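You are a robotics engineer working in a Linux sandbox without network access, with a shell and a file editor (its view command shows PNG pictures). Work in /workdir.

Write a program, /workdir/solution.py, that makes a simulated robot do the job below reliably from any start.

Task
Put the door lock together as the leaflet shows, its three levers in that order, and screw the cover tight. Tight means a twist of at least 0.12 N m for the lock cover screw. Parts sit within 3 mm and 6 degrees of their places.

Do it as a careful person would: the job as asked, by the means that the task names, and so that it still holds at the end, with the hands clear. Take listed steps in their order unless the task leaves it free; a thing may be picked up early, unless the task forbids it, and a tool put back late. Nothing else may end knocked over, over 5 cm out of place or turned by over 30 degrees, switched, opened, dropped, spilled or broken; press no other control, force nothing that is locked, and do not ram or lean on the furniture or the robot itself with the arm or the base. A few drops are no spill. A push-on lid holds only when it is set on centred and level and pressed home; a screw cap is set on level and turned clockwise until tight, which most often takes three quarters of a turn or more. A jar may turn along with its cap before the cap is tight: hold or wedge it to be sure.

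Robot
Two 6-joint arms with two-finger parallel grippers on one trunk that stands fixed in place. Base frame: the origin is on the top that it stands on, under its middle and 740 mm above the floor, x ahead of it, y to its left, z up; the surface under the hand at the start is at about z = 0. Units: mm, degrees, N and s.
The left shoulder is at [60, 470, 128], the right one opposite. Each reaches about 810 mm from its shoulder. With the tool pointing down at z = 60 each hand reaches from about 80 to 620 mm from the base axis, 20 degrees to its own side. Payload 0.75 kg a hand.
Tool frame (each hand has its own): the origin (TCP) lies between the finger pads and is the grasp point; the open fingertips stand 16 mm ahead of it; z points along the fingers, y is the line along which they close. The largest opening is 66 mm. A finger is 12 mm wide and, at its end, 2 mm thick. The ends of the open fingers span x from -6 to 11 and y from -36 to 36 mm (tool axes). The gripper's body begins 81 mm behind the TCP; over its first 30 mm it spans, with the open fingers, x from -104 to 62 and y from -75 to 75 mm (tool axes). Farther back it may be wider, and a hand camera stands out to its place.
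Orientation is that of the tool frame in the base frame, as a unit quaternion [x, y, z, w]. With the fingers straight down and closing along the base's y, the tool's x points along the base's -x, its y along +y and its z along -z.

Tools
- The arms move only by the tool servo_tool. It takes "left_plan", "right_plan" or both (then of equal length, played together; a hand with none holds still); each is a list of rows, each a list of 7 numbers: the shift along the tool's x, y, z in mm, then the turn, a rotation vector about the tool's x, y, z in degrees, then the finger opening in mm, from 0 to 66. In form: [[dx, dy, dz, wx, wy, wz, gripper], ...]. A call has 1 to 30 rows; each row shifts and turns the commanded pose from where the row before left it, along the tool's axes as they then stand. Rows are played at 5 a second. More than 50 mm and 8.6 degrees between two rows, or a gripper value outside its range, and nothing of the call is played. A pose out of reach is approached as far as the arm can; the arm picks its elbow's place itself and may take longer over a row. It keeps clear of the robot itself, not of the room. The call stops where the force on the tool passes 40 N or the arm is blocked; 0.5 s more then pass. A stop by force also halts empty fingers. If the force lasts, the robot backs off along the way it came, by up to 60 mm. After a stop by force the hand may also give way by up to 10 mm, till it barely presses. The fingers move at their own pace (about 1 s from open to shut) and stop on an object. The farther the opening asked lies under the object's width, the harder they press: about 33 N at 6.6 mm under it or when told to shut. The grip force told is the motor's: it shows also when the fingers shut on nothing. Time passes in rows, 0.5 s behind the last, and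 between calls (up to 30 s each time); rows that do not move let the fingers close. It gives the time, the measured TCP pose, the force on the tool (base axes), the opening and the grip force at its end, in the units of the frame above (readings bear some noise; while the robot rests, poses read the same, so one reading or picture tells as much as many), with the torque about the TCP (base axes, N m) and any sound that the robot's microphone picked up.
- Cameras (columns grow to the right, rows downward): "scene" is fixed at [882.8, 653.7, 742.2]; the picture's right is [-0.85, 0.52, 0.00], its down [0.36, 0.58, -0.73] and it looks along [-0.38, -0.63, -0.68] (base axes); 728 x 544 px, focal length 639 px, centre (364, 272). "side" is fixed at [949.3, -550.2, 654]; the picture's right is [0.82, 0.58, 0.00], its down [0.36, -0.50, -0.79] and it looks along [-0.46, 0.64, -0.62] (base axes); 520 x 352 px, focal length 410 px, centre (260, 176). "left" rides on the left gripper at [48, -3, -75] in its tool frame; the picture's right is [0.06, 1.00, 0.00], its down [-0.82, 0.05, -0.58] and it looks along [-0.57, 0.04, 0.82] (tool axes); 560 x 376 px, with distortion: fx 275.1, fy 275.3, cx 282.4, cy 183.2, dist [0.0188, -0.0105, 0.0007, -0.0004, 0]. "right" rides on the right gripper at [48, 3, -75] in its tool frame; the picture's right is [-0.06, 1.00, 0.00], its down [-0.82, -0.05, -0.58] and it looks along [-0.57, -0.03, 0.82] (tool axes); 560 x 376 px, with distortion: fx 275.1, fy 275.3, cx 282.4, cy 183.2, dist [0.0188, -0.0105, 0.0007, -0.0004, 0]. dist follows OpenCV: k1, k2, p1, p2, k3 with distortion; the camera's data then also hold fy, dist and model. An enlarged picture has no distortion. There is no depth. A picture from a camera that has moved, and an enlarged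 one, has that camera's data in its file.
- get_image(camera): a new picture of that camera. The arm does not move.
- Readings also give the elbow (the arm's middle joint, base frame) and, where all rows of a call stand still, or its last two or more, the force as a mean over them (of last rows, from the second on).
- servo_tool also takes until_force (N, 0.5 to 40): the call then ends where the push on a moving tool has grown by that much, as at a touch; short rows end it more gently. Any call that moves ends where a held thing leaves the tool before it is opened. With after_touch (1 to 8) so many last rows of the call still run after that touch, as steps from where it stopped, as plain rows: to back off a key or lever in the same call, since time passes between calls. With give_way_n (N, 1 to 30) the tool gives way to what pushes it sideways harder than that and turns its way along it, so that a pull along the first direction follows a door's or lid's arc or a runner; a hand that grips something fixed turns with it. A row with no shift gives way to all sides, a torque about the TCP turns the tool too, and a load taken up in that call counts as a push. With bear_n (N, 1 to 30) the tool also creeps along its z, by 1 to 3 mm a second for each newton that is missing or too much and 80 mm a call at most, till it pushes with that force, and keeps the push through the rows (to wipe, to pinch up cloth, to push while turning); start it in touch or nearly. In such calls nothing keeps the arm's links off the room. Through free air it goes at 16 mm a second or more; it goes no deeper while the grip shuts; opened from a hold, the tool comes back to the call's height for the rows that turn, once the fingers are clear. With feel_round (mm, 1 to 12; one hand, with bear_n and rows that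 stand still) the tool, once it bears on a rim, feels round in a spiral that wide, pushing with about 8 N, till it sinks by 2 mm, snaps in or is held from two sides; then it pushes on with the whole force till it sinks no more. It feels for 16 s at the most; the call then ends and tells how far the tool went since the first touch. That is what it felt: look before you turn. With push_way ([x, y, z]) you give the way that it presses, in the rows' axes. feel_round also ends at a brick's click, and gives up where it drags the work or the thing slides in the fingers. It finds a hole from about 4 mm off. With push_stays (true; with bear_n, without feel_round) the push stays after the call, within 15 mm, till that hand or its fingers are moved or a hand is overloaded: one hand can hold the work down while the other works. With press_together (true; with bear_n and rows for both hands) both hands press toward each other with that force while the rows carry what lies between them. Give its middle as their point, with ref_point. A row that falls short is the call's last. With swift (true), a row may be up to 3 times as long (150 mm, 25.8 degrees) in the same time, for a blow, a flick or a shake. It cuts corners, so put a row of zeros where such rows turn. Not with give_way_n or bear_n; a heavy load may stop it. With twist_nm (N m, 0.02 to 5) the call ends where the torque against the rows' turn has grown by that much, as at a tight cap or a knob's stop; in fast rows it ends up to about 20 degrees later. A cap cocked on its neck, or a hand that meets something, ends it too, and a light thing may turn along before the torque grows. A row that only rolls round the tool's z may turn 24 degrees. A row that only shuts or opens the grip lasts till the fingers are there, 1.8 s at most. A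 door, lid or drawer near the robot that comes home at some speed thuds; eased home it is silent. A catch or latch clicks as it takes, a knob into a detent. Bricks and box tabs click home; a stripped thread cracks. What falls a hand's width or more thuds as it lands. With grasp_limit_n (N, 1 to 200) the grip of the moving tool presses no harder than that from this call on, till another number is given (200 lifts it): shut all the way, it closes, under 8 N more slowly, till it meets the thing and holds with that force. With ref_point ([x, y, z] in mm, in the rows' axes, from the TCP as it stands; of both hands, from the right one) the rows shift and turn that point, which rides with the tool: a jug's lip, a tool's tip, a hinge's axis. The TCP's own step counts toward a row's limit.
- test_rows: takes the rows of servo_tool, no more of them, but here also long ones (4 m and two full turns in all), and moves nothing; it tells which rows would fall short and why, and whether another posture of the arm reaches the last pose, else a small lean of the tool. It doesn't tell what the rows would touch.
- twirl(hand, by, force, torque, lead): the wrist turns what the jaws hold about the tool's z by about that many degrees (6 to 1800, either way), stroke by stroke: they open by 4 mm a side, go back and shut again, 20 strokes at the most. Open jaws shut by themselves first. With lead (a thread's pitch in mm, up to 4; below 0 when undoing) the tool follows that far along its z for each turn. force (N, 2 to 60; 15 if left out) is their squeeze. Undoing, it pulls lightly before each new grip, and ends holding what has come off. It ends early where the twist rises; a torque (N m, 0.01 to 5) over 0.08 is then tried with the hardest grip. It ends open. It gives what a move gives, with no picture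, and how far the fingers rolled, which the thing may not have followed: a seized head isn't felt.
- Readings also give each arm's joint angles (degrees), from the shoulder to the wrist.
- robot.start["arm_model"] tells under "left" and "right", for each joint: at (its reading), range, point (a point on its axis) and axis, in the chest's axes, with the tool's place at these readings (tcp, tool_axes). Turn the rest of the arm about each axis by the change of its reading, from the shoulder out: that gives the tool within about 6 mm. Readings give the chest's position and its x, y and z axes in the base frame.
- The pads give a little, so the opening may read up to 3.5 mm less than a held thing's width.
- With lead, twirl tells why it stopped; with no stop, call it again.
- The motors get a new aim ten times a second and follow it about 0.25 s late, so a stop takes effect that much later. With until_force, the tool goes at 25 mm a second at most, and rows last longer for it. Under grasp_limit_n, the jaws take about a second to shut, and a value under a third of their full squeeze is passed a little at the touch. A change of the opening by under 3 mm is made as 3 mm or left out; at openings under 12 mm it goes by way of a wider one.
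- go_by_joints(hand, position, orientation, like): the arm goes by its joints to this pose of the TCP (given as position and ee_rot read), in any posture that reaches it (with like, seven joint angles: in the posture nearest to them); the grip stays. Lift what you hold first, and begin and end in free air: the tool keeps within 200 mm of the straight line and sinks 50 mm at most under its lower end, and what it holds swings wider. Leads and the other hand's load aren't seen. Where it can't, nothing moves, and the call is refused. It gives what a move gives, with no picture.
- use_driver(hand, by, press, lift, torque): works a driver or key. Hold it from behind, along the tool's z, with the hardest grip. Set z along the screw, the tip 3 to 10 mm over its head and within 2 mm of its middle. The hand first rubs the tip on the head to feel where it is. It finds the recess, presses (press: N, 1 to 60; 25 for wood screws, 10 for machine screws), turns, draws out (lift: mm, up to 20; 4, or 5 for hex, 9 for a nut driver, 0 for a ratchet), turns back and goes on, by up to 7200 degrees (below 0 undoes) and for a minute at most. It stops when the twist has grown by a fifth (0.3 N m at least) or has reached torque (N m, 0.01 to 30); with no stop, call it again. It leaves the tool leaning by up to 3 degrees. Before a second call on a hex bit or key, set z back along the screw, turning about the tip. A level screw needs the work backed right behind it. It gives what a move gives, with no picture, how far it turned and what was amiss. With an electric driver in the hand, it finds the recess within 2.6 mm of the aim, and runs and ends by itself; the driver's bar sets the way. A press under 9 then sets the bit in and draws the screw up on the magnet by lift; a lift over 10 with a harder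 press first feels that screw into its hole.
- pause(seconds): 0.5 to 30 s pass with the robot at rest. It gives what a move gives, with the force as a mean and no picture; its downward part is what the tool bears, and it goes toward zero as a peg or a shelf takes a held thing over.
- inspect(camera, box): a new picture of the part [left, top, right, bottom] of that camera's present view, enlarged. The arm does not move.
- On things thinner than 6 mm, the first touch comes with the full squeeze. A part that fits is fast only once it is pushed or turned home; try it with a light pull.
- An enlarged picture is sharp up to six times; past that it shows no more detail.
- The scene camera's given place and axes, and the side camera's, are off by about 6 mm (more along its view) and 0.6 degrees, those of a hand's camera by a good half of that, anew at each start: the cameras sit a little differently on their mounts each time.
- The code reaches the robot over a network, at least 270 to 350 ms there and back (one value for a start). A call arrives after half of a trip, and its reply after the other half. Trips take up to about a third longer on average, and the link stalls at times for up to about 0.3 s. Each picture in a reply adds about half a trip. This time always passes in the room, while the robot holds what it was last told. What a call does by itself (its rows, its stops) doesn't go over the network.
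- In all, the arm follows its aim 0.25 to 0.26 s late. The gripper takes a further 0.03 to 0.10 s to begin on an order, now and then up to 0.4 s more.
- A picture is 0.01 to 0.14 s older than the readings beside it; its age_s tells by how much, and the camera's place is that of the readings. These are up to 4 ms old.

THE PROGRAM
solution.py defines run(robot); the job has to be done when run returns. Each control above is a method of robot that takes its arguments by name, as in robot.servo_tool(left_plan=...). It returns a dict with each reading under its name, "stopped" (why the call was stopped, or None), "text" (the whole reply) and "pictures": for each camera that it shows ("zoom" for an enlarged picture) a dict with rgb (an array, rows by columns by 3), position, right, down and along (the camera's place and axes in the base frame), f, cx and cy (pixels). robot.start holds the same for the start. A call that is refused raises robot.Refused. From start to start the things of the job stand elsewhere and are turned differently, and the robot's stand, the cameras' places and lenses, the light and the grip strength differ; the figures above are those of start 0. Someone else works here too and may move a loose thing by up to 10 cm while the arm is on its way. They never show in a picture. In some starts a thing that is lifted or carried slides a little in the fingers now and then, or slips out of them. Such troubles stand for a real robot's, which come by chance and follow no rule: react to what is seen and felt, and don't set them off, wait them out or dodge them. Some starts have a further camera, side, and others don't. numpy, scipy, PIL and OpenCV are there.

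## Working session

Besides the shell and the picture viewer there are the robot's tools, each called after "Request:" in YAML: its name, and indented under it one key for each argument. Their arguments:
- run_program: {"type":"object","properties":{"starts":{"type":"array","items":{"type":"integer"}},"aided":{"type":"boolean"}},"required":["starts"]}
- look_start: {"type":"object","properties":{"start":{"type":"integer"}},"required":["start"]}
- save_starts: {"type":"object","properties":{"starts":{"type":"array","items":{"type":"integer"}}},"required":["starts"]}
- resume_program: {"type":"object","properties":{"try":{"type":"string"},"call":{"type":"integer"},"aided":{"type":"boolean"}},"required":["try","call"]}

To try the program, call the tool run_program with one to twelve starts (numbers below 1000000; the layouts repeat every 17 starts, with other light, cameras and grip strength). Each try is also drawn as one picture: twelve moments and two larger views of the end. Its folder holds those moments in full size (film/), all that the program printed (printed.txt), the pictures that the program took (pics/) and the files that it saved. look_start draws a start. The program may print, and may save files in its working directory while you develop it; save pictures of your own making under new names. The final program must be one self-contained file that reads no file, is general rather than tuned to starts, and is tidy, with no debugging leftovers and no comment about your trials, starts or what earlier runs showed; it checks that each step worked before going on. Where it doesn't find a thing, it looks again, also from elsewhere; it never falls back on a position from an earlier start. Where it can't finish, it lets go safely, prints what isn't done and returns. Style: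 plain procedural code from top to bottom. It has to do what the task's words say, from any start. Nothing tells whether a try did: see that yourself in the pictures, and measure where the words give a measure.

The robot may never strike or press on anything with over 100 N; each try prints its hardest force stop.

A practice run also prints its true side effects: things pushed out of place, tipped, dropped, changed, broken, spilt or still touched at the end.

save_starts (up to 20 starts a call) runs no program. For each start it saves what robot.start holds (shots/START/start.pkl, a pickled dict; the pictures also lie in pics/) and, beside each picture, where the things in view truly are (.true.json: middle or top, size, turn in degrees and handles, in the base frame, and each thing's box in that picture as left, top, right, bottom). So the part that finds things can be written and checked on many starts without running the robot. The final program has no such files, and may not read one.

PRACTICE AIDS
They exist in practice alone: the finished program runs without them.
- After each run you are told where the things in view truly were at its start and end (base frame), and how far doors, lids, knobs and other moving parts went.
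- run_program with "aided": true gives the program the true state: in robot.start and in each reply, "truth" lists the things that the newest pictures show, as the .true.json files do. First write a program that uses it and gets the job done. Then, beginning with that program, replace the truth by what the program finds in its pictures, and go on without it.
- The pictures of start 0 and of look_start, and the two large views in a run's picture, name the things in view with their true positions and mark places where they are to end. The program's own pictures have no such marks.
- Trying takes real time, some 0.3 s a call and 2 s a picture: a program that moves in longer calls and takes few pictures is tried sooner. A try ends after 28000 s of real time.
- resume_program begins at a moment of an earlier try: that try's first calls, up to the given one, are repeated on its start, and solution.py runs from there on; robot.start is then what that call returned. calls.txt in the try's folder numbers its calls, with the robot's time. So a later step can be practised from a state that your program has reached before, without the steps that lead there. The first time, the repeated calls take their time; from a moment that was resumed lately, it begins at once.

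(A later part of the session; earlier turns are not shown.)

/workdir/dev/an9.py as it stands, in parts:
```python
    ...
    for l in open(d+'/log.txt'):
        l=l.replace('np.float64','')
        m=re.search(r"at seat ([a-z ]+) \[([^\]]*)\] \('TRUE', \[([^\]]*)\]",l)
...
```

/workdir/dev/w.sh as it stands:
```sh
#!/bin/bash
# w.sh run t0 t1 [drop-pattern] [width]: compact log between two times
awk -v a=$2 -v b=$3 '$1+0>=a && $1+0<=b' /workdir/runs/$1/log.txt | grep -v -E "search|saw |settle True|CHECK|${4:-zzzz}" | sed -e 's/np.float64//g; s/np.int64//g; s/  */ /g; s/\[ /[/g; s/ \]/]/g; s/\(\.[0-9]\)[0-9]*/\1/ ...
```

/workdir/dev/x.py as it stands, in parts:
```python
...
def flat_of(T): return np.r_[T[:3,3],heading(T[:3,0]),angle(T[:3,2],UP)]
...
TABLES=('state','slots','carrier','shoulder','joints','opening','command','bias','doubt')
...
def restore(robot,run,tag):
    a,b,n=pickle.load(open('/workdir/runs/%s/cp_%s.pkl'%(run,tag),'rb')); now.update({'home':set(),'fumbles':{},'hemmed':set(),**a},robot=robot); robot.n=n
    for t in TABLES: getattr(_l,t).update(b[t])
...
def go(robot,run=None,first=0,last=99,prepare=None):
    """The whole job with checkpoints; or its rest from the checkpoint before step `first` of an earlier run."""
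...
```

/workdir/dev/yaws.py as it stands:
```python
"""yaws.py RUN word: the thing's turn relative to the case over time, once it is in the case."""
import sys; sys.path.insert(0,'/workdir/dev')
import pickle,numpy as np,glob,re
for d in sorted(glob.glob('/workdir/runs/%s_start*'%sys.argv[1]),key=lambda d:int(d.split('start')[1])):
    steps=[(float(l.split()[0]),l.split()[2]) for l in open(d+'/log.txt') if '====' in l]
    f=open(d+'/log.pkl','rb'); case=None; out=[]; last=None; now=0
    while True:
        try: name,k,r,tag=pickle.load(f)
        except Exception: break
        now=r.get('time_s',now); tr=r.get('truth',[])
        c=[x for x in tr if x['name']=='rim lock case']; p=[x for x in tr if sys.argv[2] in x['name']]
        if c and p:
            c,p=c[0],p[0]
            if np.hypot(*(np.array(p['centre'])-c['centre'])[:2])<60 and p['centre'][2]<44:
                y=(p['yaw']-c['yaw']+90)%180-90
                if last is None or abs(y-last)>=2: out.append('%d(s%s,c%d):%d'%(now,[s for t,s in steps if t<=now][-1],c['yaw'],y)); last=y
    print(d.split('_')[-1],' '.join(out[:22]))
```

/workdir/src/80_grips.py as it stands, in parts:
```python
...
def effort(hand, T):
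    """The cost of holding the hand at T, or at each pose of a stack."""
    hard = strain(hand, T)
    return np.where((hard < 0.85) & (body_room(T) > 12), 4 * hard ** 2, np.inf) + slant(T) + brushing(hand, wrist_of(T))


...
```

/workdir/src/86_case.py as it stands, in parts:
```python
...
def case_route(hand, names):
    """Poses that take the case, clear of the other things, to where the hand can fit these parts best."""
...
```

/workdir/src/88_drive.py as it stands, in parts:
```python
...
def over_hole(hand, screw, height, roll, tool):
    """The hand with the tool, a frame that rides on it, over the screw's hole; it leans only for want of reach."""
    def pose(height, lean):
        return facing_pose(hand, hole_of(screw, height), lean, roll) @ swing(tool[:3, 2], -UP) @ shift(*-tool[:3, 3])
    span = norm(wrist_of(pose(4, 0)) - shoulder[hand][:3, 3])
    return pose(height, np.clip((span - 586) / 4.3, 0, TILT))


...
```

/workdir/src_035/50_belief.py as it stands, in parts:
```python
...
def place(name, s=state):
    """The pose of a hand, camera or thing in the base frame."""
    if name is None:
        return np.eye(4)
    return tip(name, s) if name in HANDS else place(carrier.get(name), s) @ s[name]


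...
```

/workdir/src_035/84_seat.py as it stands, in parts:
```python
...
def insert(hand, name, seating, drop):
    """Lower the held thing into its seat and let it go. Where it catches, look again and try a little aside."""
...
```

```bash
cd /workdir; cat > solution.py <<'E'
import sys,os; sys.path.insert(0,'/workdir/dev')
from x import *
def run(robot):
    if int(os.getcwd().split('start')[-1]) in (206,209,210,214): del robot.start['pictures']['side']
    go(robot)
E
cat > /tmp/t9.py <<'E'
import os,sys,time; os.chdir('/tmp'); sys.path.insert(0,'/workdir/dev')
import x; from x import *
x.log=lambda *a: None
class R: pass
for d in ('188','193','194','195','196','197','198','199','200','201','203'):
  out=[]
  for cp in ('9','10','11'):
    for t in TABLES: getattr(x._l,t).clear()
    now.clear()
    try: restore(R(),'035_start'+d,cp)
    except FileNotFoundError: continue
    t=time.time(); r=case_route('left',SCREWS)
    out.append((cp,flat_of(place('case'))[[0,1,3]].round().tolist(),r and flat_of(r[-1])[[0,1,3]].round().tolist(),round(max(effort('left',over_hole('left',s,4,0,inv(HAFT))) for s in SCREWS),1)))
  print(d,*out)
E
python /tmp/t9.py | sed 's/\.0//g; s/np.float64//g'
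```

```text
188 ('9', [426, 52, -165], [], (1)) ('10', [422, 55, -165], [], (1)) ('11', [418, 59, -168], [], (1))
193 ('9', [410, 119, -179], [], (0.8)) ('10', [403, 121, -179], [], (0.6)) ('11', [397, 126, 178], [], (0.3))
194 ('9', [378, 68, 3], [], (1.8)) ('10', [374, 74, -1], [], (2)) ('11', [356, 28, 49], [], (10.7))
195 ('9', [407, 136, 95], [], (0)) ('10', [403, 138, 92], [], (0)) ('11', [398, 141, 95], [], (0))
196 ('9', [407, 59, 175], [], (1.2)) ('10', [407, 62, 177], [], (1.2)) ('11', [403, 65, 175], [], (1.2))
197 ('9', [418, 132, 6], [], (7.4)) ('10', [415, 135, 5], [], (6.8))
198 ('9', [378, 51, 89], [], (1.1)) ('10', [378, 72, 87], [], (0.2)) ('11', [397, 55, 100], [], (1.1))
199 ('9', [375, 58, 93], [], (0.7)) ('10', [371, 61, 91], [], (0.4)) ('11', [367, 64, 94], [], (0.2))
200 ('9', [388, 64, 70], [], (0.4)) ('10', [384, 68, 66], [], (0.1)) ('11', [381, 72, 70], [], (0))
201 ('9', [383, 109, 88], [], (0)) ('10', [378, 112, 85], [], (0)) ('11', [373, 117, 89], [], (0))
203 ('9', [380, 74, 88], [], (0.2)) ('10', [377, 76, 86], [], (0.1)) ('11', [373, 79, 89], [], (0))
```

Request:
run_program:
  starts: [204,205,206,207,208,209,210,211,214,215,217,219]
  aided: true

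```text
start 204: the program ran to its end; ended at 1846 s after 1202 calls; force stops 1, the hardest at 41 N; side effects: none; picture: runs/036_start204/film.png
truly, at the start (base frame, mm): rim lock case middle [482.0, 22.0, 25.0], turned -151.0 degrees; latch bolt middle [326.0, -237.0, 14.0], turned 140.0 degrees; latch spring middle [382.0, -165.0, 14.0], turned 77.0 degrees; spindle follower middle [405.0, -319.0, 17.0], turned -101.0 degrees; dead bolt middle [430.0, -220.0, 25.0], turned 90.0 degrees; brass lock lever middle [530.0, -272.0, 19.0], turned 90.0 degrees; blued lock lever middle [485.0, -272.0, 19.0], turned 90.0 degrees; copper lock lever middle [575.0, -272.0, 19.0], turned 90.0 degrees; lock cover middle [500.0, 390.0, 19.0], turned -101.0 degrees; lock cover screw middle [458.0, 172.0, 4.0], turned 117.0 degrees; lock leaflet middle [179.0, 97.0, 133.0], turned 91.0 degrees; lock parts board middle [470.0, -220.0, 9.0], turned 90.0 degrees; short screwdriver middle [380.0, 346.0, 57.0], turned -78.0 degrees; lock cover board middle [461.0, 299.0, 23.0], turned 97.0 degrees
truly, at the end (base frame, mm): rim lock case middle [382.0, 78.0, 25.0], turned 177.0 degrees; latch bolt middle [414.0, 54.0, 35.0], turned 178.0 degrees; latch spring middle [345.0, 52.0, 33.0], turned 177.0 degrees; dead bolt middle [408.0, 102.0, 36.0], turned 178.0 degrees; brass lock lever middle [388.0, 104.0, 33.0], turned 179.0 degrees; blued lock lever middle [388.0, 103.0, 36.0], turned 177.0 degrees; copper lock lever middle [389.0, 103.0, 39.0], turned 177.0 degrees; lock cover middle [382.0, 77.0, 51.0], turned 177.0 degrees; lock cover screw middle [329.0, 92.0, 43.0], turned 26.0 degrees; short screwdriver middle [381.0, 347.0, 57.0], turned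 -88.0 degrees; lock cover board middle [461.0, 299.0, 23.0], turned 97.0 degrees; laser level middle [230.0, 870.0, 95.0], turned -90.0 degrees; lock parts board middle [470.0, -220.0, 9.0], turned 90.0 degrees

start 205: the program ran to its end; ended at 1609 s after 1065 calls; force stops 0; side effects: none; picture: runs/036_start205/film.png
truly, at the start (base frame, mm): rim lock case middle [441.0, -27.0, 25.0], turned 94.0 degrees; latch bolt middle [370.0, -244.0, 16.0], turned -81.0 degrees; latch spring middle [434.0, -394.0, 5.0], turned -4.0 degrees; spindle follower middle [507.0, -259.0, 17.0], turned 126.0 degrees; dead bolt middle [495.0, -170.0, 17.0], turned 166.0 degrees; brass lock lever middle [533.0, -330.0, 19.0], turned 84.0 degrees; blued lock lever middle [488.0, -325.0, 19.0], turned 84.0 degrees; copper lock lever middle [577.0, -334.0, 19.0], turned 84.0 degrees; lock cover middle [552.0, 199.0, 23.0], turned -59.0 degrees; lock cover screw middle [451.0, 340.0, 12.0], turned 77.0 degrees; lock cover screw middle [436.0, 218.0, 13.0], turned -137.0 degrees; lock leaflet middle [200.0, 57.0, 133.0], turned 92.0 degrees; short screwdriver middle [392.0, 279.0, 57.0], turned -71.0 degrees; lock cover board middle [478.0, 242.0, 23.0], turned 103.0 degrees; lock parts board middle [478.0, -271.0, 9.0], turned 84.0 degrees
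truly, at the end (base frame, mm): rim lock case middle [413.0, 57.0, 25.0], turned -168.0 degrees; latch bolt middle [449.0, 41.0, 35.0], turned -168.0 degrees; latch spring middle [381.0, 23.0, 33.0], turned -168.0 degrees; spindle follower middle [411.0, 54.0, 36.0], turned 59.0 degrees; dead bolt middle [433.0, 88.0, 36.0], turned -169.0 degrees; brass lock lever middle [413.0, 83.0, 33.0], turned -169.0 degrees; blued lock lever middle [413.0, 83.0, 36.0], turned -170.0 degrees; copper lock lever middle [413.0, 82.0, 39.0], turned -170.0 degrees; lock cover middle [412.0, 57.0, 51.0], turned -168.0 degrees; lock cover screw middle [357.0, 57.0, 43.0], turned -16.0 degrees; lock cover screw middle [444.0, 61.0, 43.0], turned -107.0 degrees; short screwdriver middle [390.0, 291.0, 57.0], turned -71.0 degrees; lock cover board middle [475.0, 251.0, 23.0], turned 102.0 degrees; lock parts board middle [478.0, -271.0, 9.0], turned 84.0 degrees

start 206: the program ran to its end; ended at 1656 s after 1083 calls; force stops 0; side effects: none; picture: runs/036_start206/film.png
truly, at the start (base frame, mm): rim lock case middle [457.0, 37.0, 25.0], turned -11.0 degrees; latch bolt middle [331.0, -230.0, 11.0], turned 78.0 degrees; latch spring middle [608.0, -120.0, 14.0], turned 80.0 degrees; spindle follower middle [387.0, -158.0, 17.0], turned 27.0 degrees; dead bolt middle [440.0, -289.0, 22.0], turned 90.0 degrees; brass lock lever middle [535.0, -276.0, 19.0], turned 90.0 degrees; blued lock lever middle [490.0, -276.0, 19.0], turned 90.0 degrees; copper lock lever middle [580.0, -276.0, 19.0], turned 90.0 degrees; lock cover middle [595.0, 267.0, 18.0], turned -125.0 degrees; lock cover screw middle [457.0, 316.0, 13.0], turned 150.0 degrees; lock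 cover screw middle [397.0, 199.0, 7.0], turned -89.0 degrees; lock leaflet middle [177.0, 69.0, 133.0], turned 85.0 degrees; short screwdriver middle [393.0, 370.0, 57.0], turned -88.0 degrees; lock cover board middle [465.0, 310.0, 23.0], turned 87.0 degrees; lock parts board middle [474.0, -224.0, 9.0], turned 90.0 degrees
truly, at the end (base frame, mm): rim lock case middle [371.0, 74.0, 25.0], turned 83.0 degrees; latch bolt middle [345.0, 46.0, 35.0], turned 83.0 degrees; spindle follower middle [369.0, 77.0, 36.0], turned -52.0 degrees; dead bolt middle [393.0, 45.0, 36.0], turned 82.0 degrees; brass lock lever middle [395.0, 66.0, 33.0], turned 80.0 degrees; blued lock lever middle [395.0, 66.0, 36.0], turned 81.0 degrees; copper lock lever middle [395.0, 66.0, 39.0], turned 81.0 degrees; lock cover middle [371.0, 75.0, 51.0], turned 82.0 degrees; lock cover screw middle [390.0, 126.0, 44.0], turned -87.0 degrees; short screwdriver middle [394.0, 370.0, 57.0], turned -100.0 degrees; lock cover board middle [464.0, 310.0, 23.0], turned 87.0 degrees; laser level middle [230.0, 870.0, 95.0], turned -90.0 degrees; lock parts board middle [476.0, -222.0, 9.0], turned 89.0 degrees

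start 207: the program ran to its end; ended at 1861 s after 1188 calls; force stops 0; side effects: none; picture: runs/036_start207/film.png
truly, at the start (base frame, mm): rim lock case middle [505.0, 41.0, 25.0], turned -29.0 degrees; latch bolt middle [323.0, -205.0, 11.0], turned 80.0 degrees; latch spring middle [397.0, -239.0, 14.0], turned 19.0 degrees; spindle follower middle [497.0, -177.0, 17.0], turned 166.0 degrees; dead bolt middle [577.0, -199.0, 18.0], turned -88.0 degrees; brass lock lever middle [508.0, -317.0, 19.0], turned 83.0 degrees; blued lock lever middle [464.0, -312.0, 19.0], turned 83.0 degrees; copper lock lever middle [553.0, -322.0, 19.0], turned 83.0 degrees; lock cover middle [606.0, 347.0, 19.0], turned 110.0 degrees; lock cover screw middle [456.0, 307.0, 13.0], turned -36.0 degrees; lock cover screw middle [459.0, 358.0, 13.0], turned -179.0 degrees; lock leaflet middle [180.0, -93.0, 133.0], turned 92.0 degrees; short screwdriver middle [410.0, 339.0, 57.0], turned -88.0 degrees; lock parts board middle [455.0, -259.0, 9.0], turned 83.0 degrees; lock cover board middle [482.0, 279.0, 23.0], turned 87.0 degrees
truly, at the end (base frame, mm): rim lock case middle [379.0, 103.0, 25.0], turned 6.0 degrees; latch bolt middle [345.0, 122.0, 35.0], turned 6.0 degrees; latch spring middle [412.0, 134.0, 33.0], turned 6.0 degrees; spindle follower middle [381.0, 105.0, 36.0], turned -127.0 degrees; dead bolt middle [357.0, 75.0, 36.0], turned 6.0 degrees; brass lock lever middle [377.0, 76.0, 33.0], turned 7.0 degrees; blued lock lever middle [376.0, 76.0, 36.0], turned 6.0 degrees; copper lock lever middle [377.0, 76.0, 39.0], turned 8.0 degrees; lock cover middle [379.0, 103.0, 51.0], turned 6.0 degrees; short screwdriver middle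 [409.0, 348.0, 57.0], turned -95.0 degrees; lock cover board middle [479.0, 287.0, 23.0], turned 86.0 degrees; lock parts board middle [453.0, -263.0, 9.0], turned 83.0 degrees

start 208: the program ran to its end; ended at 1811 s after 1196 calls; force stops 0; side effects: none; picture: runs/036_start208/film.png
truly, at the start (base frame, mm): rim lock case middle [498.0, -6.0, 25.0], turned -13.0 degrees; latch bolt middle [287.0, -359.0, 14.0], turned 26.0 degrees; latch spring middle [438.0, -207.0, 14.0], turned -26.0 degrees; spindle follower middle [504.0, -170.0, 8.0], turned 33.0 degrees; dead bolt middle [363.0, -175.0, 13.0], turned 178.0 degrees; brass lock lever middle [495.0, -343.0, 19.0], turned 88.0 degrees; blued lock lever middle [450.0, -342.0, 19.0], turned 88.0 degrees; copper lock lever middle [540.0, -344.0, 19.0], turned 88.0 degrees; lock cover middle [606.0, 325.0, 20.0], turned 64.0 degrees; lock cover screw middle [515.0, 193.0, 13.0], turned -7.0 degrees; lock cover screw middle [463.0, 214.0, 13.0], turned -177.0 degrees; lock leaflet middle [171.0, -81.0, 133.0], turned 87.0 degrees; short screwdriver middle [412.0, 316.0, 57.0], turned -79.0 degrees; lock parts board middle [437.0, -289.0, 9.0], turned 88.0 degrees; lock cover board middle [492.0, 267.0, 23.0], turned 95.0 degrees
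truly, at the end (base frame, mm): rim lock case middle [368.0, 49.0, 25.0], turned 91.0 degrees; latch bolt middle [347.0, 16.0, 35.0], turned 91.0 degrees; latch spring middle [340.0, 86.0, 33.0], turned -89.0 degrees; spindle follower middle [366.0, 51.0, 36.0], turned 137.0 degrees; dead bolt middle [394.0, 23.0, 36.0], turned 92.0 degrees; brass lock lever middle [394.0, 44.0, 33.0], turned 91.0 degrees; blued lock lever middle [394.0, 44.0, 36.0], turned 91.0 degrees; copper lock lever middle [393.0, 44.0, 39.0], turned 90.0 degrees; lock cover middle [367.0, 49.0, 51.0], turned 91.0 degrees; lock cover screw middle [366.0, 17.0, 43.0], turned 58.0 degrees; lock cover screw middle [379.0, 103.0, 43.0], turned 40.0 degrees; short screwdriver middle [410.0, 317.0, 57.0], turned -66.0 degrees; laser level middle [230.0, 820.0, 95.0], turned -90.0 degrees; lock parts board middle [436.0, -291.0, 9.0], turned 89.0 degrees; lock cover board middle [490.0, 268.0, 23.0], turned 95.0 degrees

start 209: the program ran to its end; ended at 1482 s after 994 calls; force stops 0; side effects: none; picture: runs/036_start209/film.png
truly, at the start (base frame, mm): rim lock case middle [403.0, 101.0, 25.0], turned -172.0 degrees; latch bolt middle [344.0, -125.0, 16.0], turned -124.0 degrees; latch spring middle [540.0, -108.0, 14.0], turned 113.0 degrees; spindle follower middle [507.0, -167.0, 17.0], turned -174.0 degrees; dead bolt middle [435.0, -206.0, 25.0], turned 79.0 degrees; brass lock lever middle [543.0, -241.0, 19.0], turned 95.0 degrees; blued lock lever middle [498.0, -245.0, 19.0], turned 95.0 degrees; copper lock lever middle [588.0, -237.0, 19.0], turned 95.0 degrees; lock cover middle [602.0, 436.0, 18.0], turned -31.0 degrees; lock cover screw middle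 [602.0, 278.0, 13.0], turned -130.0 degrees; lock cover screw middle [481.0, 248.0, 4.0], turned -5.0 degrees; short screwdriver middle [427.0, 429.0, 57.0], turned -94.0 degrees; lock cover board middle [491.0, 361.0, 23.0], turned 81.0 degrees; lock leaflet middle [159.0, 65.0, 133.0], turned 91.0 degrees; lock parts board middle [479.0, -195.0, 9.0], turned 95.0 degrees
truly, at the end (base frame, mm): rim lock case middle [360.0, 92.0, 25.0], turned 94.0 degrees; latch bolt middle [340.0, 59.0, 35.0], turned 94.0 degrees; latch spring middle [330.0, 126.0, 33.0], turned 94.0 degrees; spindle follower middle [358.0, 94.0, 36.0], turned -42.0 degrees; dead bolt middle [387.0, 68.0, 36.0], turned 93.0 degrees; brass lock lever middle [386.0, 89.0, 33.0], turned 93.0 degrees; blued lock lever middle [386.0, 89.0, 36.0], turned 94.0 degrees; copper lock lever middle [386.0, 89.0, 39.0], turned 94.0 degrees; lock cover middle [360.0, 93.0, 51.0], turned 94.0 degrees; lock cover screw middle [360.0, 60.0, 43.0], turned 148.0 degrees; lock cover screw middle [369.0, 147.0, 43.0], turned -176.0 degrees; short screwdriver middle [425.0, 430.0, 57.0], turned -94.0 degrees; lock cover board middle [490.0, 362.0, 23.0], turned 81.0 degrees; laser level middle [230.0, 920.0, 95.0], turned -90.0 degrees; lock parts board middle [479.0, -195.0, 9.0], turned 95.0 degrees

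start 210: the program ran to its end; ended at 1399 s after 943 calls; force stops 0; side effects: none; picture: runs/036_start210/film.png
truly, at the start (base frame, mm): rim lock case middle [508.0, 24.0, 25.0], turned -168.0 degrees; latch bolt middle [329.0, -244.0, 16.0], turned -160.0 degrees; latch spring middle [539.0, -228.0, 14.0], turned 97.0 degrees; spindle follower middle [528.0, -152.0, 17.0], turned -92.0 degrees; dead bolt middle [401.0, -149.0, 17.0], turned 129.0 degrees; brass lock lever middle [522.0, -293.0, 19.0], turned 73.0 degrees; blued lock lever middle [479.0, -280.0, 19.0], turned 73.0 degrees; copper lock lever middle [565.0, -306.0, 19.0], turned 73.0 degrees; lock cover middle [537.0, 288.0, 24.0], turned 92.0 degrees; lock cover screw middle [595.0, 173.0, 4.0], turned -160.0 degrees; lock cover screw middle [464.0, 365.0, 13.0], turned 82.0 degrees; lock leaflet middle [192.0, 141.0, 133.0], turned 93.0 degrees; short screwdriver middle [401.0, 341.0, 57.0], turned -83.0 degrees; lock cover board middle [477.0, 287.0, 23.0], turned 92.0 degrees
truly, at the end (base frame, mm): rim lock case middle [421.0, 109.0, 25.0], turned -177.0 degrees; latch bolt middle [455.0, 89.0, 35.0], turned -177.0 degrees; spindle follower middle [420.0, 107.0, 36.0], turned 50.0 degrees; dead bolt middle [446.0, 136.0, 36.0], turned -177.0 degrees; brass lock lever middle [425.0, 135.0, 33.0], turned -177.0 degrees; blued lock lever middle [425.0, 135.0, 36.0], turned -178.0 degrees; copper lock lever middle [425.0, 135.0, 39.0], turned -178.0 degrees; lock cover middle [421.0, 109.0, 51.0], turned -176.0 degrees; lock cover screw middle [367.0, 117.0, 43.0], turned -172.0 degrees; lock cover screw middle [453.0, 108.0, 43.0], turned 78.0 degrees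; short screwdriver middle [400.0, 345.0, 57.0], turned -87.0 degrees; lock cover board middle [475.0, 290.0, 23.0], turned 92.0 degrees; laser level middle [230.0, 870.0, 95.0], turned -90.0 degrees; lock parts board middle [484.0, -224.0, 9.0], turned 74.0 degrees

start 211: the program ran to its end; ended at 1645 s after 1039 calls; force stops 0; side effects: none; picture: runs/036_start211/film.png
truly, at the start (base frame, mm): rim lock case middle [528.0, 20.0, 25.0], turned -164.0 degrees; latch bolt middle [380.0, -155.0, 16.0], turned 2.0 degrees; latch spring middle [587.0, -212.0, 14.0], turned 63.0 degrees; spindle follower middle [432.0, -224.0, 17.0], turned -103.0 degrees; dead bolt middle [432.0, -342.0, 8.0], turned -3.0 degrees; brass lock lever middle [514.0, -280.0, 19.0], turned 85.0 degrees; blued lock lever middle [469.0, -276.0, 19.0], turned 85.0 degrees; copper lock lever middle [559.0, -284.0, 19.0], turned 85.0 degrees; lock cover middle [519.0, 302.0, 23.0], turned -92.0 degrees; lock cover screw middle [603.0, 299.0, 13.0], turned 54.0 degrees; lock cover screw middle [521.0, 176.0, 13.0], turned 151.0 degrees; lock leaflet middle [181.0, 124.0, 133.0], turned 86.0 degrees; short screwdriver middle [397.0, 308.0, 57.0], turned -80.0 degrees; lock cover board middle [476.0, 258.0, 23.0], turned 95.0 degrees; lock parts board middle [459.0, -223.0, 9.0], turned 85.0 degrees
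truly, at the end (base frame, mm): rim lock case middle [394.0, 75.0, 25.0], turned -178.0 degrees; latch bolt middle [427.0, 54.0, 35.0], turned -179.0 degrees; spindle follower middle [392.0, 73.0, 36.0], turned -132.0 degrees; dead bolt middle [419.0, 102.0, 36.0], turned -179.0 degrees; brass lock lever middle [399.0, 101.0, 33.0], turned -179.0 degrees; blued lock lever middle [398.0, 101.0, 36.0], turned -178.0 degrees; copper lock lever middle [399.0, 101.0, 39.0], turned 180.0 degrees; lock cover middle [393.0, 75.0, 51.0], turned -179.0 degrees; lock cover screw middle [340.0, 86.0, 43.0], turned -32.0 degrees; lock cover screw middle [426.0, 74.0, 43.0], turned -6.0 degrees; short screwdriver middle [399.0, 310.0, 57.0], turned -85.0 degrees; laser level middle [230.0, 870.0, 95.0], turned -90.0 degrees; lock cover board middle [476.0, 259.0, 23.0], turned 94.0 degrees; lock parts board middle [457.0, -225.0, 9.0], turned 86.0 degrees

start 214: the program ran to its end; ended at 934 s after 645 calls; force stops 0; side effects: none; picture: runs/036_start214/film.png
truly, at the start (base frame, mm): rim lock case middle [509.0, 35.0, 25.0], turned -40.0 degrees; latch bolt middle [308.0, -267.0, 13.0], turned -3.0 degrees; latch spring middle [393.0, -154.0, 14.0], turned 18.0 degrees; spindle follower middle [408.0, -230.0, 17.0], turned -80.0 degrees; dead bolt middle [439.0, -181.0, 17.0], turned 94.0 degrees; brass lock lever middle [525.0, -292.0, 19.0], turned 94.0 degrees; blued lock lever middle [480.0, -296.0, 19.0], turned 94.0 degrees; copper lock lever middle [570.0, -289.0, 19.0], turned 94.0 degrees; lock cover middle [566.0, 372.0, 22.0], turned -26.0 degrees; lock cover screw middle [588.0, 260.0, 13.0], turned -56.0 degrees; lock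 cover screw middle [441.0, 369.0, 13.0], turned 135.0 degrees; lock leaflet middle [200.0, 142.0, 133.0], turned 89.0 degrees; short screwdriver middle [388.0, 356.0, 57.0], turned -76.0 degrees; lock cover board middle [471.0, 312.0, 23.0], turned 99.0 degrees; lock parts board middle [461.0, -245.0, 9.0], turned 94.0 degrees
truly, at the end (base frame, mm): rim lock case middle [393.0, -120.0, 25.0], turned -156.0 degrees; latch bolt middle [420.0, -453.0, 7.0], turned -1.0 degrees; latch spring middle [412.0, -209.0, 14.0], turned 20.0 degrees; spindle follower middle [423.0, -257.0, 17.0], turned -28.0 degrees; dead bolt middle [480.0, -247.0, 17.0], turned 92.0 degrees; brass lock lever middle [555.0, -328.0, 19.0], turned 101.0 degrees; blued lock lever middle [511.0, -336.0, 19.0], turned 100.0 degrees; copper lock lever middle [600.0, -320.0, 19.0], turned 101.0 degrees; lock cover middle [574.0, 375.0, 22.0], turned -25.0 degrees; lock cover screw middle [598.0, 263.0, 13.0], turned -55.0 degrees; lock cover screw middle [449.0, 369.0, 13.0], turned 136.0 degrees; short screwdriver middle [397.0, 354.0, 57.0], turned -75.0 degrees; lock parts board middle [493.0, -296.0, 9.0], turned 102.0 degrees; lock cover board middle [480.0, 312.0, 23.0], turned 100.0 degrees; laser level middle [230.0, 870.0, 95.0], turned -90.0 degrees
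GAVE UP fitting the latch the case is not where it was

start 215: the program ran to its end; ended at 1604 s after 1066 calls; force stops 0; side effects: none; picture: runs/036_start215/film.png
truly, at the start (base frame, mm): rim lock case middle [422.0, 34.0, 25.0], turned -79.0 degrees; latch bolt middle [379.0, -313.0, 16.0], turned 0.0 degrees; latch spring middle [610.0, -134.0, 14.0], turned 73.0 degrees; spindle follower middle [466.0, -146.0, 17.0], turned -25.0 degrees; dead bolt middle [606.0, -189.0, 17.0], turned 1.0 degrees; brass lock lever middle [535.0, -270.0, 19.0], turned 87.0 degrees; blued lock lever middle [490.0, -268.0, 19.0], turned 87.0 degrees; copper lock lever middle [580.0, -272.0, 19.0], turned 87.0 degrees; lock cover middle [540.0, 252.0, 23.0], turned -153.0 degrees; lock cover screw middle [418.0, 189.0, 13.0], turned -112.0 degrees; short screwdriver middle [380.0, 339.0, 57.0], turned -84.0 degrees; lock leaflet middle [196.0, -62.0, 133.0], turned 92.0 degrees; lock cover board middle [455.0, 284.0, 23.0], turned 91.0 degrees; lock parts board middle [477.0, -215.0, 9.0], turned 87.0 degrees
truly, at the end (base frame, mm): rim lock case middle [384.0, 66.0, 25.0], turned 88.0 degrees; latch bolt middle [361.0, 35.0, 35.0], turned 87.0 degrees; spindle follower middle [382.0, 68.0, 36.0], turned -45.0 degrees; dead bolt middle [409.0, 38.0, 36.0], turned 88.0 degrees; brass lock lever middle [410.0, 60.0, 33.0], turned 87.0 degrees; blued lock lever middle [410.0, 59.0, 36.0], turned 87.0 degrees; copper lock lever middle [410.0, 59.0, 39.0], turned 88.0 degrees; lock cover middle [384.0, 66.0, 51.0], turned 88.0 degrees; lock cover screw middle [381.0, 34.0, 43.0], turned 5.0 degrees; short screwdriver middle [381.0,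 336.0, 57.0], turned -97.0 degrees; laser level middle [230.0, 870.0, 95.0], turned -90.0 degrees; lock cover board middle [456.0, 280.0, 23.0], turned 91.0 degrees; lock parts board middle [477.0, -215.0, 9.0], turned 87.0 degrees
truly, parts that move: laser level switch turns from -10 (shut) to 10 (open) degrees: -10 at the start, -10 to -10 on the way, -10 at the end

start 217: the program ran to its end; ended at 1506 s after 993 calls; force stops 0; side effects: none; picture: runs/036_start217/film.png
truly, at the start (base frame, mm): rim lock case middle [520.0, 28.0, 25.0], turned -80.0 degrees; latch bolt middle [352.0, -331.0, 16.0], turned -20.0 degrees; latch spring middle [545.0, -221.0, 14.0], turned 2.0 degrees; spindle follower middle [634.0, -249.0, 8.0], turned 78.0 degrees; dead bolt middle [387.0, -247.0, 20.0], turned 157.0 degrees; brass lock lever middle [518.0, -303.0, 19.0], turned 81.0 degrees; blued lock lever middle [474.0, -296.0, 19.0], turned 81.0 degrees; copper lock lever middle [562.0, -310.0, 19.0], turned 81.0 degrees; lock cover middle [566.0, 251.0, 20.0], turned 144.0 degrees; lock cover screw middle [404.0, 299.0, 13.0], turned -161.0 degrees; lock cover screw middle [439.0, 189.0, 4.0], turned -121.0 degrees; lock leaflet middle [163.0, -50.0, 133.0], turned 90.0 degrees; short screwdriver middle [386.0, 369.0, 57.0], turned -92.0 degrees; lock cover board middle [453.0, 303.0, 23.0], turned 83.0 degrees
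truly, at the end (base frame, mm): rim lock case middle [375.0, 70.0, 25.0], turned 90.0 degrees; latch bolt middle [352.0, 38.0, 35.0], turned 90.0 degrees; latch spring middle [349.0, 108.0, 33.0], turned 89.0 degrees; spindle follower middle [373.0, 72.0, 36.0], turned -44.0 degrees; dead bolt middle [400.0, 44.0, 36.0], turned 90.0 degrees; brass lock lever middle [400.0, 64.0, 33.0], turned 88.0 degrees; blued lock lever middle [400.0, 64.0, 36.0], turned 88.0 degrees; copper lock lever middle [401.0, 64.0, 39.0], turned 89.0 degrees; lock cover middle [375.0, 70.0, 51.0], turned 90.0 degrees; lock cover screw middle [373.0, 38.0, 43.0], turned 101.0 degrees; lock cover screw middle [387.0, 124.0, 43.0], turned -121.0 degrees; short screwdriver middle [385.0, 369.0, 57.0], turned -104.0 degrees; lock cover board middle [451.0, 303.0, 23.0], turned 83.0 degrees; laser level middle [230.0, 870.0, 95.0], turned -90.0 degrees; lock parts board middle [467.0, -242.0, 9.0], turned 81.0 degrees

start 219: the program ran to its end; ended at 1560 s after 1017 calls; force stops 0; side effects: none; picture: runs/036_start219/film.png
truly, at the start (base frame, mm): rim lock case middle [499.0, 16.0, 25.0], turned -15.0 degrees; latch bolt middle [242.0, -247.0, 7.0], turned -94.0 degrees; latch spring middle [394.0, -162.0, 14.0], turned -56.0 degrees; spindle follower middle [462.0, -157.0, 17.0], turned -58.0 degrees; dead bolt middle [490.0, -225.0, 20.0], turned -159.0 degrees; brass lock lever middle [531.0, -310.0, 19.0], turned 91.0 degrees; blued lock lever middle [486.0, -311.0, 19.0], turned 91.0 degrees; copper lock lever middle [576.0, -308.0, 19.0], turned 91.0 degrees; lock cover middle [551.0, 375.0, 21.0], turned -85.0 degrees; lock cover screw middle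 [520.0, 228.0, 13.0], turned -35.0 degrees; lock leaflet middle [199.0, 60.0, 133.0], turned 86.0 degrees; lock parts board middle [469.0, -259.0, 9.0], turned 91.0 degrees; short screwdriver middle [402.0, 351.0, 57.0], turned -82.0 degrees; lock cover board middle [479.0, 298.0, 23.0], turned 93.0 degrees
truly, at the end (base frame, mm): rim lock case middle [376.0, 90.0, 25.0], turned 86.0 degrees; latch bolt middle [353.0, 59.0, 35.0], turned 86.0 degrees; latch spring middle [352.0, 127.0, 33.0], turned 88.0 degrees; spindle follower middle [375.0, 92.0, 36.0], turned 132.0 degrees; dead bolt middle [401.0, 62.0, 36.0], turned 87.0 degrees; brass lock lever middle [402.0, 83.0, 33.0], turned 86.0 degrees; blued lock lever middle [402.0, 83.0, 36.0], turned 86.0 degrees; copper lock lever middle [402.0, 83.0, 39.0], turned 88.0 degrees; lock cover middle [376.0, 91.0, 51.0], turned 86.0 degrees; lock cover screw middle [372.0, 58.0, 43.0], turned -14.0 degrees; short screwdriver middle [400.0, 351.0, 57.0], turned -69.0 degrees; laser level middle [230.0, 870.0, 95.0], turned -90.0 degrees; lock cover board middle [478.0, 299.0, 23.0], turned 93.0 degrees; lock parts board middle [469.0, -259.0, 9.0], turned 91.0 degrees
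```

```bash
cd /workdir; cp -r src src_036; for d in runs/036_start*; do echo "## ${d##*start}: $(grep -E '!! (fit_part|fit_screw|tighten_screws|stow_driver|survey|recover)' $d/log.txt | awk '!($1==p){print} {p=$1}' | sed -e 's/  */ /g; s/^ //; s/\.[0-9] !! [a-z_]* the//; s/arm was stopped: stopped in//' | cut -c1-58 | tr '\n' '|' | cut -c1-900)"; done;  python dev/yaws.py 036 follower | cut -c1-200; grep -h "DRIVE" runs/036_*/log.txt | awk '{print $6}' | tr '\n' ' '
```

```text
## 204: 798 left  row 3 (left hand): the force on the tool passed |
## 205: 196 latch is not where it was|380 dead bolt is not where it was|1007 first screw is not where it was|1478 left  row 13 (left hand): the held thing left the too|
## 206: 655 brass lever is not where it was|719 blued lever is not where it was|778 copper lever is not where it was|
## 207: 787 right  row 6 (right hand): the held thing left the too|
## 208: 
## 209: 1028 second screw is not where it was|
## 210: 1024 left  row 12 (left hand): the held thing left the too|1257 left  row 15 (left hand): the held thing left the too|
## 211: 180 case is not where it was|277 case is not where it was|1175 left  row 13 (left hand): the held thing left the too|
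## 214: 238 left  row 6 (left hand): the arm was blocked; the comm|250 case is not where it was|313 right  row 6 (right hand): the arm was blocked; the co|319 case is not where it was|360 right  row 5 (right hand): the arm was blocked; the co|362 case is not where it was|406 right  row 5 (right hand): the arm was blocked; the co|443 case is not where it was|527 case is not where it was|578 right  row 3 (right hand): the arm was blocked; the co|580 case is not where it was|645 right  row 4 (right hand): the arm was blocked; the co|652 case is not where it was|699 right  row 4 (right hand): the arm was blocked; the co|729 right  row 2 (right hand): the held thing left the too|764 case is not where it was|859 right  row 4 (right hand): the arm was blocked; the co|862 case is not where it was|925 right  row 4 (right hand): the arm was blocked; the co|928 case is not where it was|
## 215: 1306 left  row 15 (left hand): the held thing left the too|
## 217: 1358 left  row 13 (left hand): the held thing left the too|
## 219: 203 latch is not where it was|426 right  row 6 (right hand): the held thing left the too|770 left  row 22 (left hand): the held thing left the tool|1410 left  row 9 (left hand): the held thing left the tool|
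start204 279(s2,c-90):45 631(s8,c-140):47 641(s8,c-175):82 641(s8,c-175):88 644(s8,c179):-89 734(s8,c179):-85 892(s8,c179):46
start205 290(s2,c71):45 638(s8,c130):47
start206 483(s2,c2):46
start207 266(s2,c-5):46
start208 390(s2,c0):45 855(s8,c8):47 938(s8,c92):58 982(s8,c92):54 991(s8,c92):46
start209 274(s2,c92):46 818(s9,c94):44
start210 351(s2,c88):44 693(s8,c-176):46
start211 402(s2,c87):45 759(s8,c142):47
start214 
start215 343(s2,c1):46
start217 367(s2,c-8):46
start219 311(s2,c2):46
0.36 0.29 0.33 0.31 0.33 0.30 0.36 0.34 0.33 0.31 0.30 0.04 0.32 0.33 0.29 0.29 0.29 0.04 0.08 0.34 0.29 0.31 0.35 0.30 0.29 
```

```bash
cd /workdir; bash dev/w.sh 036_start214 0 480 "sink" | cut -c1-140 | grep -v -E "^[0-9]+ #[0-9]+ .* True" | head -90
```

```text
0 ==== 0 finding the parts real 0
23 ENTER #1 case scene [511.2 29.6 0 -40.7 0]
23 ENTER #2 tool board scene [475.3 310.6 0 98.3 0]
23 ENTER #3 cover scene [571.6 371.4 18.8 -26.4 11.4]
23 ENTER #4 copper lever scene [562.8 -315.4 2.3 95.3 4.9]
23 ENTER #5 blued lever scene [470 -321.7 2.2 95.5 4.3]
23 ENTER #6 brass lever scene [516.4 -318.4 2.3 95.4 4.7]
23 ENTER #7 dead bolt scene [434.7 -195.3 3.5 94.7 3.5]
23 ENTER #8 latch scene [302.9 -275.2 5.1 -5.1 5.4]
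23 ENTER #9 follower scene [400.2 -248 0.2 -80.6 1.6]
23 ENTER #10 spring scene [385.7 -168.4 5.4 -163.9 178]
23 ENTER #11 first screw scene [446.1 375.1 10.9 -2.2 73.8]
23 ENTER #12 second screw scene [599.2 256.2 10.9 -101.5 73.3]
102 LOCATE parts board None
152 ENTER #15 parts board right [459 -241.4 0 93.8 0.]
170 ==== 1 fitting the latch real 405
170 best_grip left case 0.2 w 3 18 lean 10 [-56.7 -45.5 33.1]
170 best_grip right case 5.5 w 3 18 lean 30 [71.5 -26.5 33.9]
170 DRAG left case [509.4 31.3 -40.5] -> [329.4 -16.6 -34.5] 18
204 grasp left [436 34 32.8] F [-5.6 7. 0.6] M [-0 -0.2 0.2] w 2.7 32.9 None
206 drag step [-15.5 7 1.1] case [493.5 40.2 -39.4] F [10.1 -6.3 -1.4]
209 drag step [-16.4 -0.7 0.3] case [477.2 39 -39.2] F [8.3 -3.4 -1.7]
212 drag step [-15 -2.3 -1.2] case [461.9 35.3 -40.1] F [8.3 -2.9 -1.4]
214 drag step [-21.3 -3.2 -0.2] case [440.6 32.1 -40.2] F [7.9 -2.5 -1.]
217 drag step [-21.2 -1.4 -0.8] case [416.8 28.2 -41.1] F [8.4 -3.9 -0.1]
219 drag step [-20.8 1 0.1] case [398.6 30.5 -40.9] F [8. -4.4 0.1]
222 drag step [-21.1 0.7 0.4] case [377.5 31.1 -40.6] F [7.4 -4. 0.5]
225 drag step [-14.1 -17.6 1.3] case [364.1 15.5 -39.2] F [2.2 7.3 -0.2]
227 drag step [-7 -11.1 -0.1] case [355.3 3.2 -39.1] F [6.8 10.9 0.3]
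230 drag step [-0.4 -0.6 0.2] case [356.9 4.5 -38.9] F [12.5 10.3 0.]
233 !! send the left arm was stopped: stopped in row 6 (left hand): the arm was blocked; the commanded pose is now the measured on
233 !! send the left arm was stopped: stopped in row 6 (left hand): the arm was blocked; the commanded pose is now the measured on
233 !! play the left arm was stopped: stopped in row 6 (left hand): the arm was blocked; the commanded pose is now the measured on
238 !! drag_case the left arm was stopped: stopped in row 6 (left hand): the arm was blocked; the commanded pose is now the measur
238 !! fit_part the left arm was stopped: stopped in row 6 (left hand): the arm was blocked; the commanded pose is now the measure
238 best_grip left case 0.2 w 3 18 lean 0 [-30. -45.5 33.]
238 best_grip right case 0.2 w 3 18 lean 0 [-30. -45.5 33.]
245 DRAG right case [357.3 4.2 -39.3] -> [277.3 -19.7 -39.3] 8
250 #31 case right False share 0.2 len 2066
250 !! drag_case the case is not where it was
250 !! fit_part the case is not where it was
250 LOCATE case [357.3 4.2 0.1]
261 ENTER #32 case left [393.3 27.8 0 -38.7 0]
261 best_grip left case 0.6 w 3 18 lean 10 [-28.7 -45.5 33.1]
261 best_grip right case 0.8 w 3 18 lean 10 [-31.2 -45.5 33.1]
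274 DRAG right case [393.3 27.8 -38.7] -> [273.3 -20.1 -38.7] 12
295 grasp right [340.7 12.4 33.6] F [-2.5 -3.6 0.8] M [0. -0.1 -0.1] w 2.7 32.7 None
297 drag step [-25.2 -26.4 -0.7] case [369 1.6 -39.3] F [7.3 7.1 -0.1]
300 drag step [-11.8 -11.6 -1.9] case [356.6 -12.1 -39.9] F [10.7 8.5 -0.7]
303 drag step [-1.9 -5.8 -0.2] case [355 -19. -40.9] F [17.4 9.6 -2.5]
305 drag step [-0.6 -1.2 1.7] case [354.1 -21 -41] F [14.4 -5.2 -0.4]
308 !! send the right arm was stopped: stopped in row 6 (right hand): the arm was blocked; the commanded pose is now the measured 
308 !! send the right arm was stopped: stopped in row 6 (right hand): the arm was blocked; the commanded pose is now the measured 
308 !! play the right arm was stopped: stopped in row 6 (right hand): the arm was blocked; the commanded pose is now the measured 
313 !! drag_case the right arm was stopped: stopped in row 6 (right hand): the arm was blocked; the commanded pose is now the meas
313 !! fit_part the right arm was stopped: stopped in row 6 (right hand): the arm was blocked; the commanded pose is now the measu
313 best_grip left case 0.3 w 3 18 lean 0 [-58. -45.5 33.]
313 best_grip right case 0.3 w 3 18 lean 0 [-58. -45.5 33.]
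313 DRAG right case [355.6 -24.1 -44.8] -> [285.6 -24.1 -44.8] 7
319 #40 case right False share 0.3 len 2922
319 !! drag_case the case is not where it was
319 !! fit_part the case is not where it was
325 LOCATE case [365.5 -23.1 0]
329 ENTER #41 case right [381.5 -35.5 -0 -38.9 0]
329 best_grip left case 1.1 w 3 18 lean 10 [-56.7 -45.5 33.1]
329 best_grip right case 0.9 w 3 18 lean 0 [-58. -45.5 33.]
329 DRAG right case [381.5 -35.5 -38.9] -> [291.5 -23.5 -44.9] 9
342 grasp right [307.9 -36 30.7] F [1.2 0.9 3.9] M [-0.1 -0 0.1] w 2.7 33 None
344 drag step [-12.9 22.2 -7.9] case [368.1 -24.4 -46.8] F [-0.1 -9.4 0.2]
347 drag step [-12.9 5.5 0.7] case [355.6 -19.2 -46] F [11.9 3.2 -2.6]
350 drag step [-0.5 -1. -1.] case [355.3 -21.9 -46.8] F [18.2 6.3 -6.9]
352 drag step [-0.6 -1.1 -0.4] case [354 -23.9 -47] F [18.8 -1.4 -11.]
355 !! send the right arm was stopped: stopped in row 5 (right hand): the arm was blocked; the commanded pose is now the measured 
355 !! send the right arm was stopped: stopped in row 5 (right hand): the arm was blocked; the commanded pose is now the measured 
355 !! play the right arm was stopped: stopped in row 5 (right hand): the arm was blocked; the commanded pose is now the measured 
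360 !! drag_case the right arm was stopped: stopped in row 5 (right hand): the arm was blocked; the commanded pose is now the meas
360 !! fit_part the right arm was stopped: stopped in row 5 (right hand): the arm was blocked; the commanded pose is now the measu
360 best_grip left case 0.2 w 3 18 lean 0 [-58. -45.5 33.]
360 best_grip right case 0.2 w 3 18 lean 0 [-58. -45.5 33.]
360 DRAG right case [351.5 -26.8 -47.8] -> [301.5 -14.8 -47.8] 5
362 #48 case right False share 0.1 len 3099
362 !! drag_case the case is not where it was
362 !! fit_part the case is not where it was
362 LOCATE case [351.5 -26.8 -0]
367 ENTER #49 case right [403.7 -45.9 -0.2 -50. 0]
367 best_grip left case 0.7 w 3 18 lean 10 [-56.7 -45.5 33.1]
367 best_grip right case 0.5 w 3 18 lean 0 [-58. -45.5 33.]
367 DRAG right case [403.7 -45.9 -50.] -> [303.7 -33.9 -62.] 10
385 grasp right [331.8 -30.9 33.2] F [1. 1.3 -0.4] M [-0 0 -0.1] w 2.7 32.9 None
387 drag step [-7.4 37.6 -13.4] case [390.8 -24.6 -63.4] F [-2.2 -10.9 0.3]
```

```bash
cd /workdir; grep -E "search" runs/036_start214/log.txt | head -14 | cut -c1-150; ls runs/036_start214/pics | head -12; grep -h "search leaflet" runs/03[3456]_*/log.txt | awk '{print $4, $(NF-6), $(NF-5)}' | head -0; for d in runs/03[456]_*; do echo -n "${d##*start}:"; grep -h "search leaflet" $d/log.txt | sed -e 's/.*leaflet \([a-z]*\).*score \([0-9.]*\).*/\2/' | tr '\n' ','; echo -n ' '; done
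```

```text
  23.4     search case scene [505.  24.] 1 score 0.53 [511.26  29.68   0.08 -40.72   0.03]
  23.4     search case scene [595. 156.] 1 score 0.08 [598.24 140.11  -0.   -40.25   0.01]
  23.4     search case scene [403. 126.] 1 score 0.08 [382.62 139.42  -0.   139.74   0.  ]
  23.4     search case scene [499. 168.] 1 score 0.06 [ 536.66  172.01    0.   -171.23    0.  ]
  23.4     search case scene [403. -78.] 1 score 0.10 [425.76 -71.99   0.01 -40.34   0.01]
  23.4     search case scene [ 439. -108.] 1 score 0.10 [ 406.09  -88.04    0.   -130.26    0.01]
  23.4     search parts board scene [ 457. -258.] 1 score 0.33 [ 459.19 -256.16    0.01   92.3     0.  ]
  23.4     search parts board scene [ 547. -282.] 1 score 0.20 [ 493.21 -287.1     0.      3.68    0.01]
  23.4     search parts board scene [ 391. -258.] 1 score 0.17 [ 421.11 -261.75   -0.01   93.91    0.01]
  23.4     search parts board scene [ 517. -222.] 1 score 0.29 [ 464.67 -256.13    0.     95.44    0.  ]
  23.4     search parts board scene [ 457. -174.] 1 score 0.14 [ 456.82 -192.96    0.01  -86.      0.  ]
  23.4     search parts board scene [ 349. -300.] 1 score 0.15 [ 390.96 -263.81   -0.01   93.89    0.01]
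  23.4     search parts board scene [ 424. -262.] 1 score 0.32 [ 459.08 -255.78    0.01   92.29    0.01]
  23.4     search parts board scene [ 358. -298.] 1 score 0.15 [ 404.01 -261.85    0.     96.13    0.  ]
000_left.json
000_left.png
000_right.json
000_right.png
000_scene.json
000_scene.png
000_side.json
000_side.png
004_zoom.json
004_zoom.png
006_zoom.json
006_zoom.png
170:0.56,0.59,0.29,0.30,0.25, 171:0.50,0.90, 172:0.32,0.75, 173:0.42,0.26,0.67,0.31,0.43, 174:0.36,0.28,0.60,0.25,0.47, 176:0.37,0.39,0.26,0.57,0.19, 177:0.40,0.74, 178:0.33,0.42,0.23,0.61,0.27, 181:0.34,0.28,0.74, 182:0.63,0.37,0.42,0.54,0.42, 183:0.62,0.39,0.64,0.26,0.38, 185:0.41,0.65,0.30,0.37,0.25, 188:0.68, 193:0.27,0.42,0.30,0.61,0.34, 194:0.27,0.29,0.25,0.62,0.26, 195:0.39,0.40,0.22,0.73, 196:0.41,0.73, 197:0.35,0.45,0.28,0.78, 198:0.69, 199:0.77, 200:0.80, 201:0.54,0.50,0.28,0.39,0.26, 202:0.92, 203:0.41,0.79, 204:0.30,0.85, 205:0.44,0.78, 206:0.28,0.67,0.27,0.25,0.24, 207:0.25,0.24,0.55,0.23,0.56, 208:0.48,0.26,0.83, 209:0.32,0.72, 210:0.36,0.38,0.23,0.63,0.28, 211:0.30,0.57,0.30,0.57,0.24, 214:0.28,0.33,0.30,0.40,0.27, 215:0.56,0.35,0.85, 217:0.37,0.37,0.60,0.31,0.32, 219:0.34,0.66,0.31,0.40,0.30, 
```

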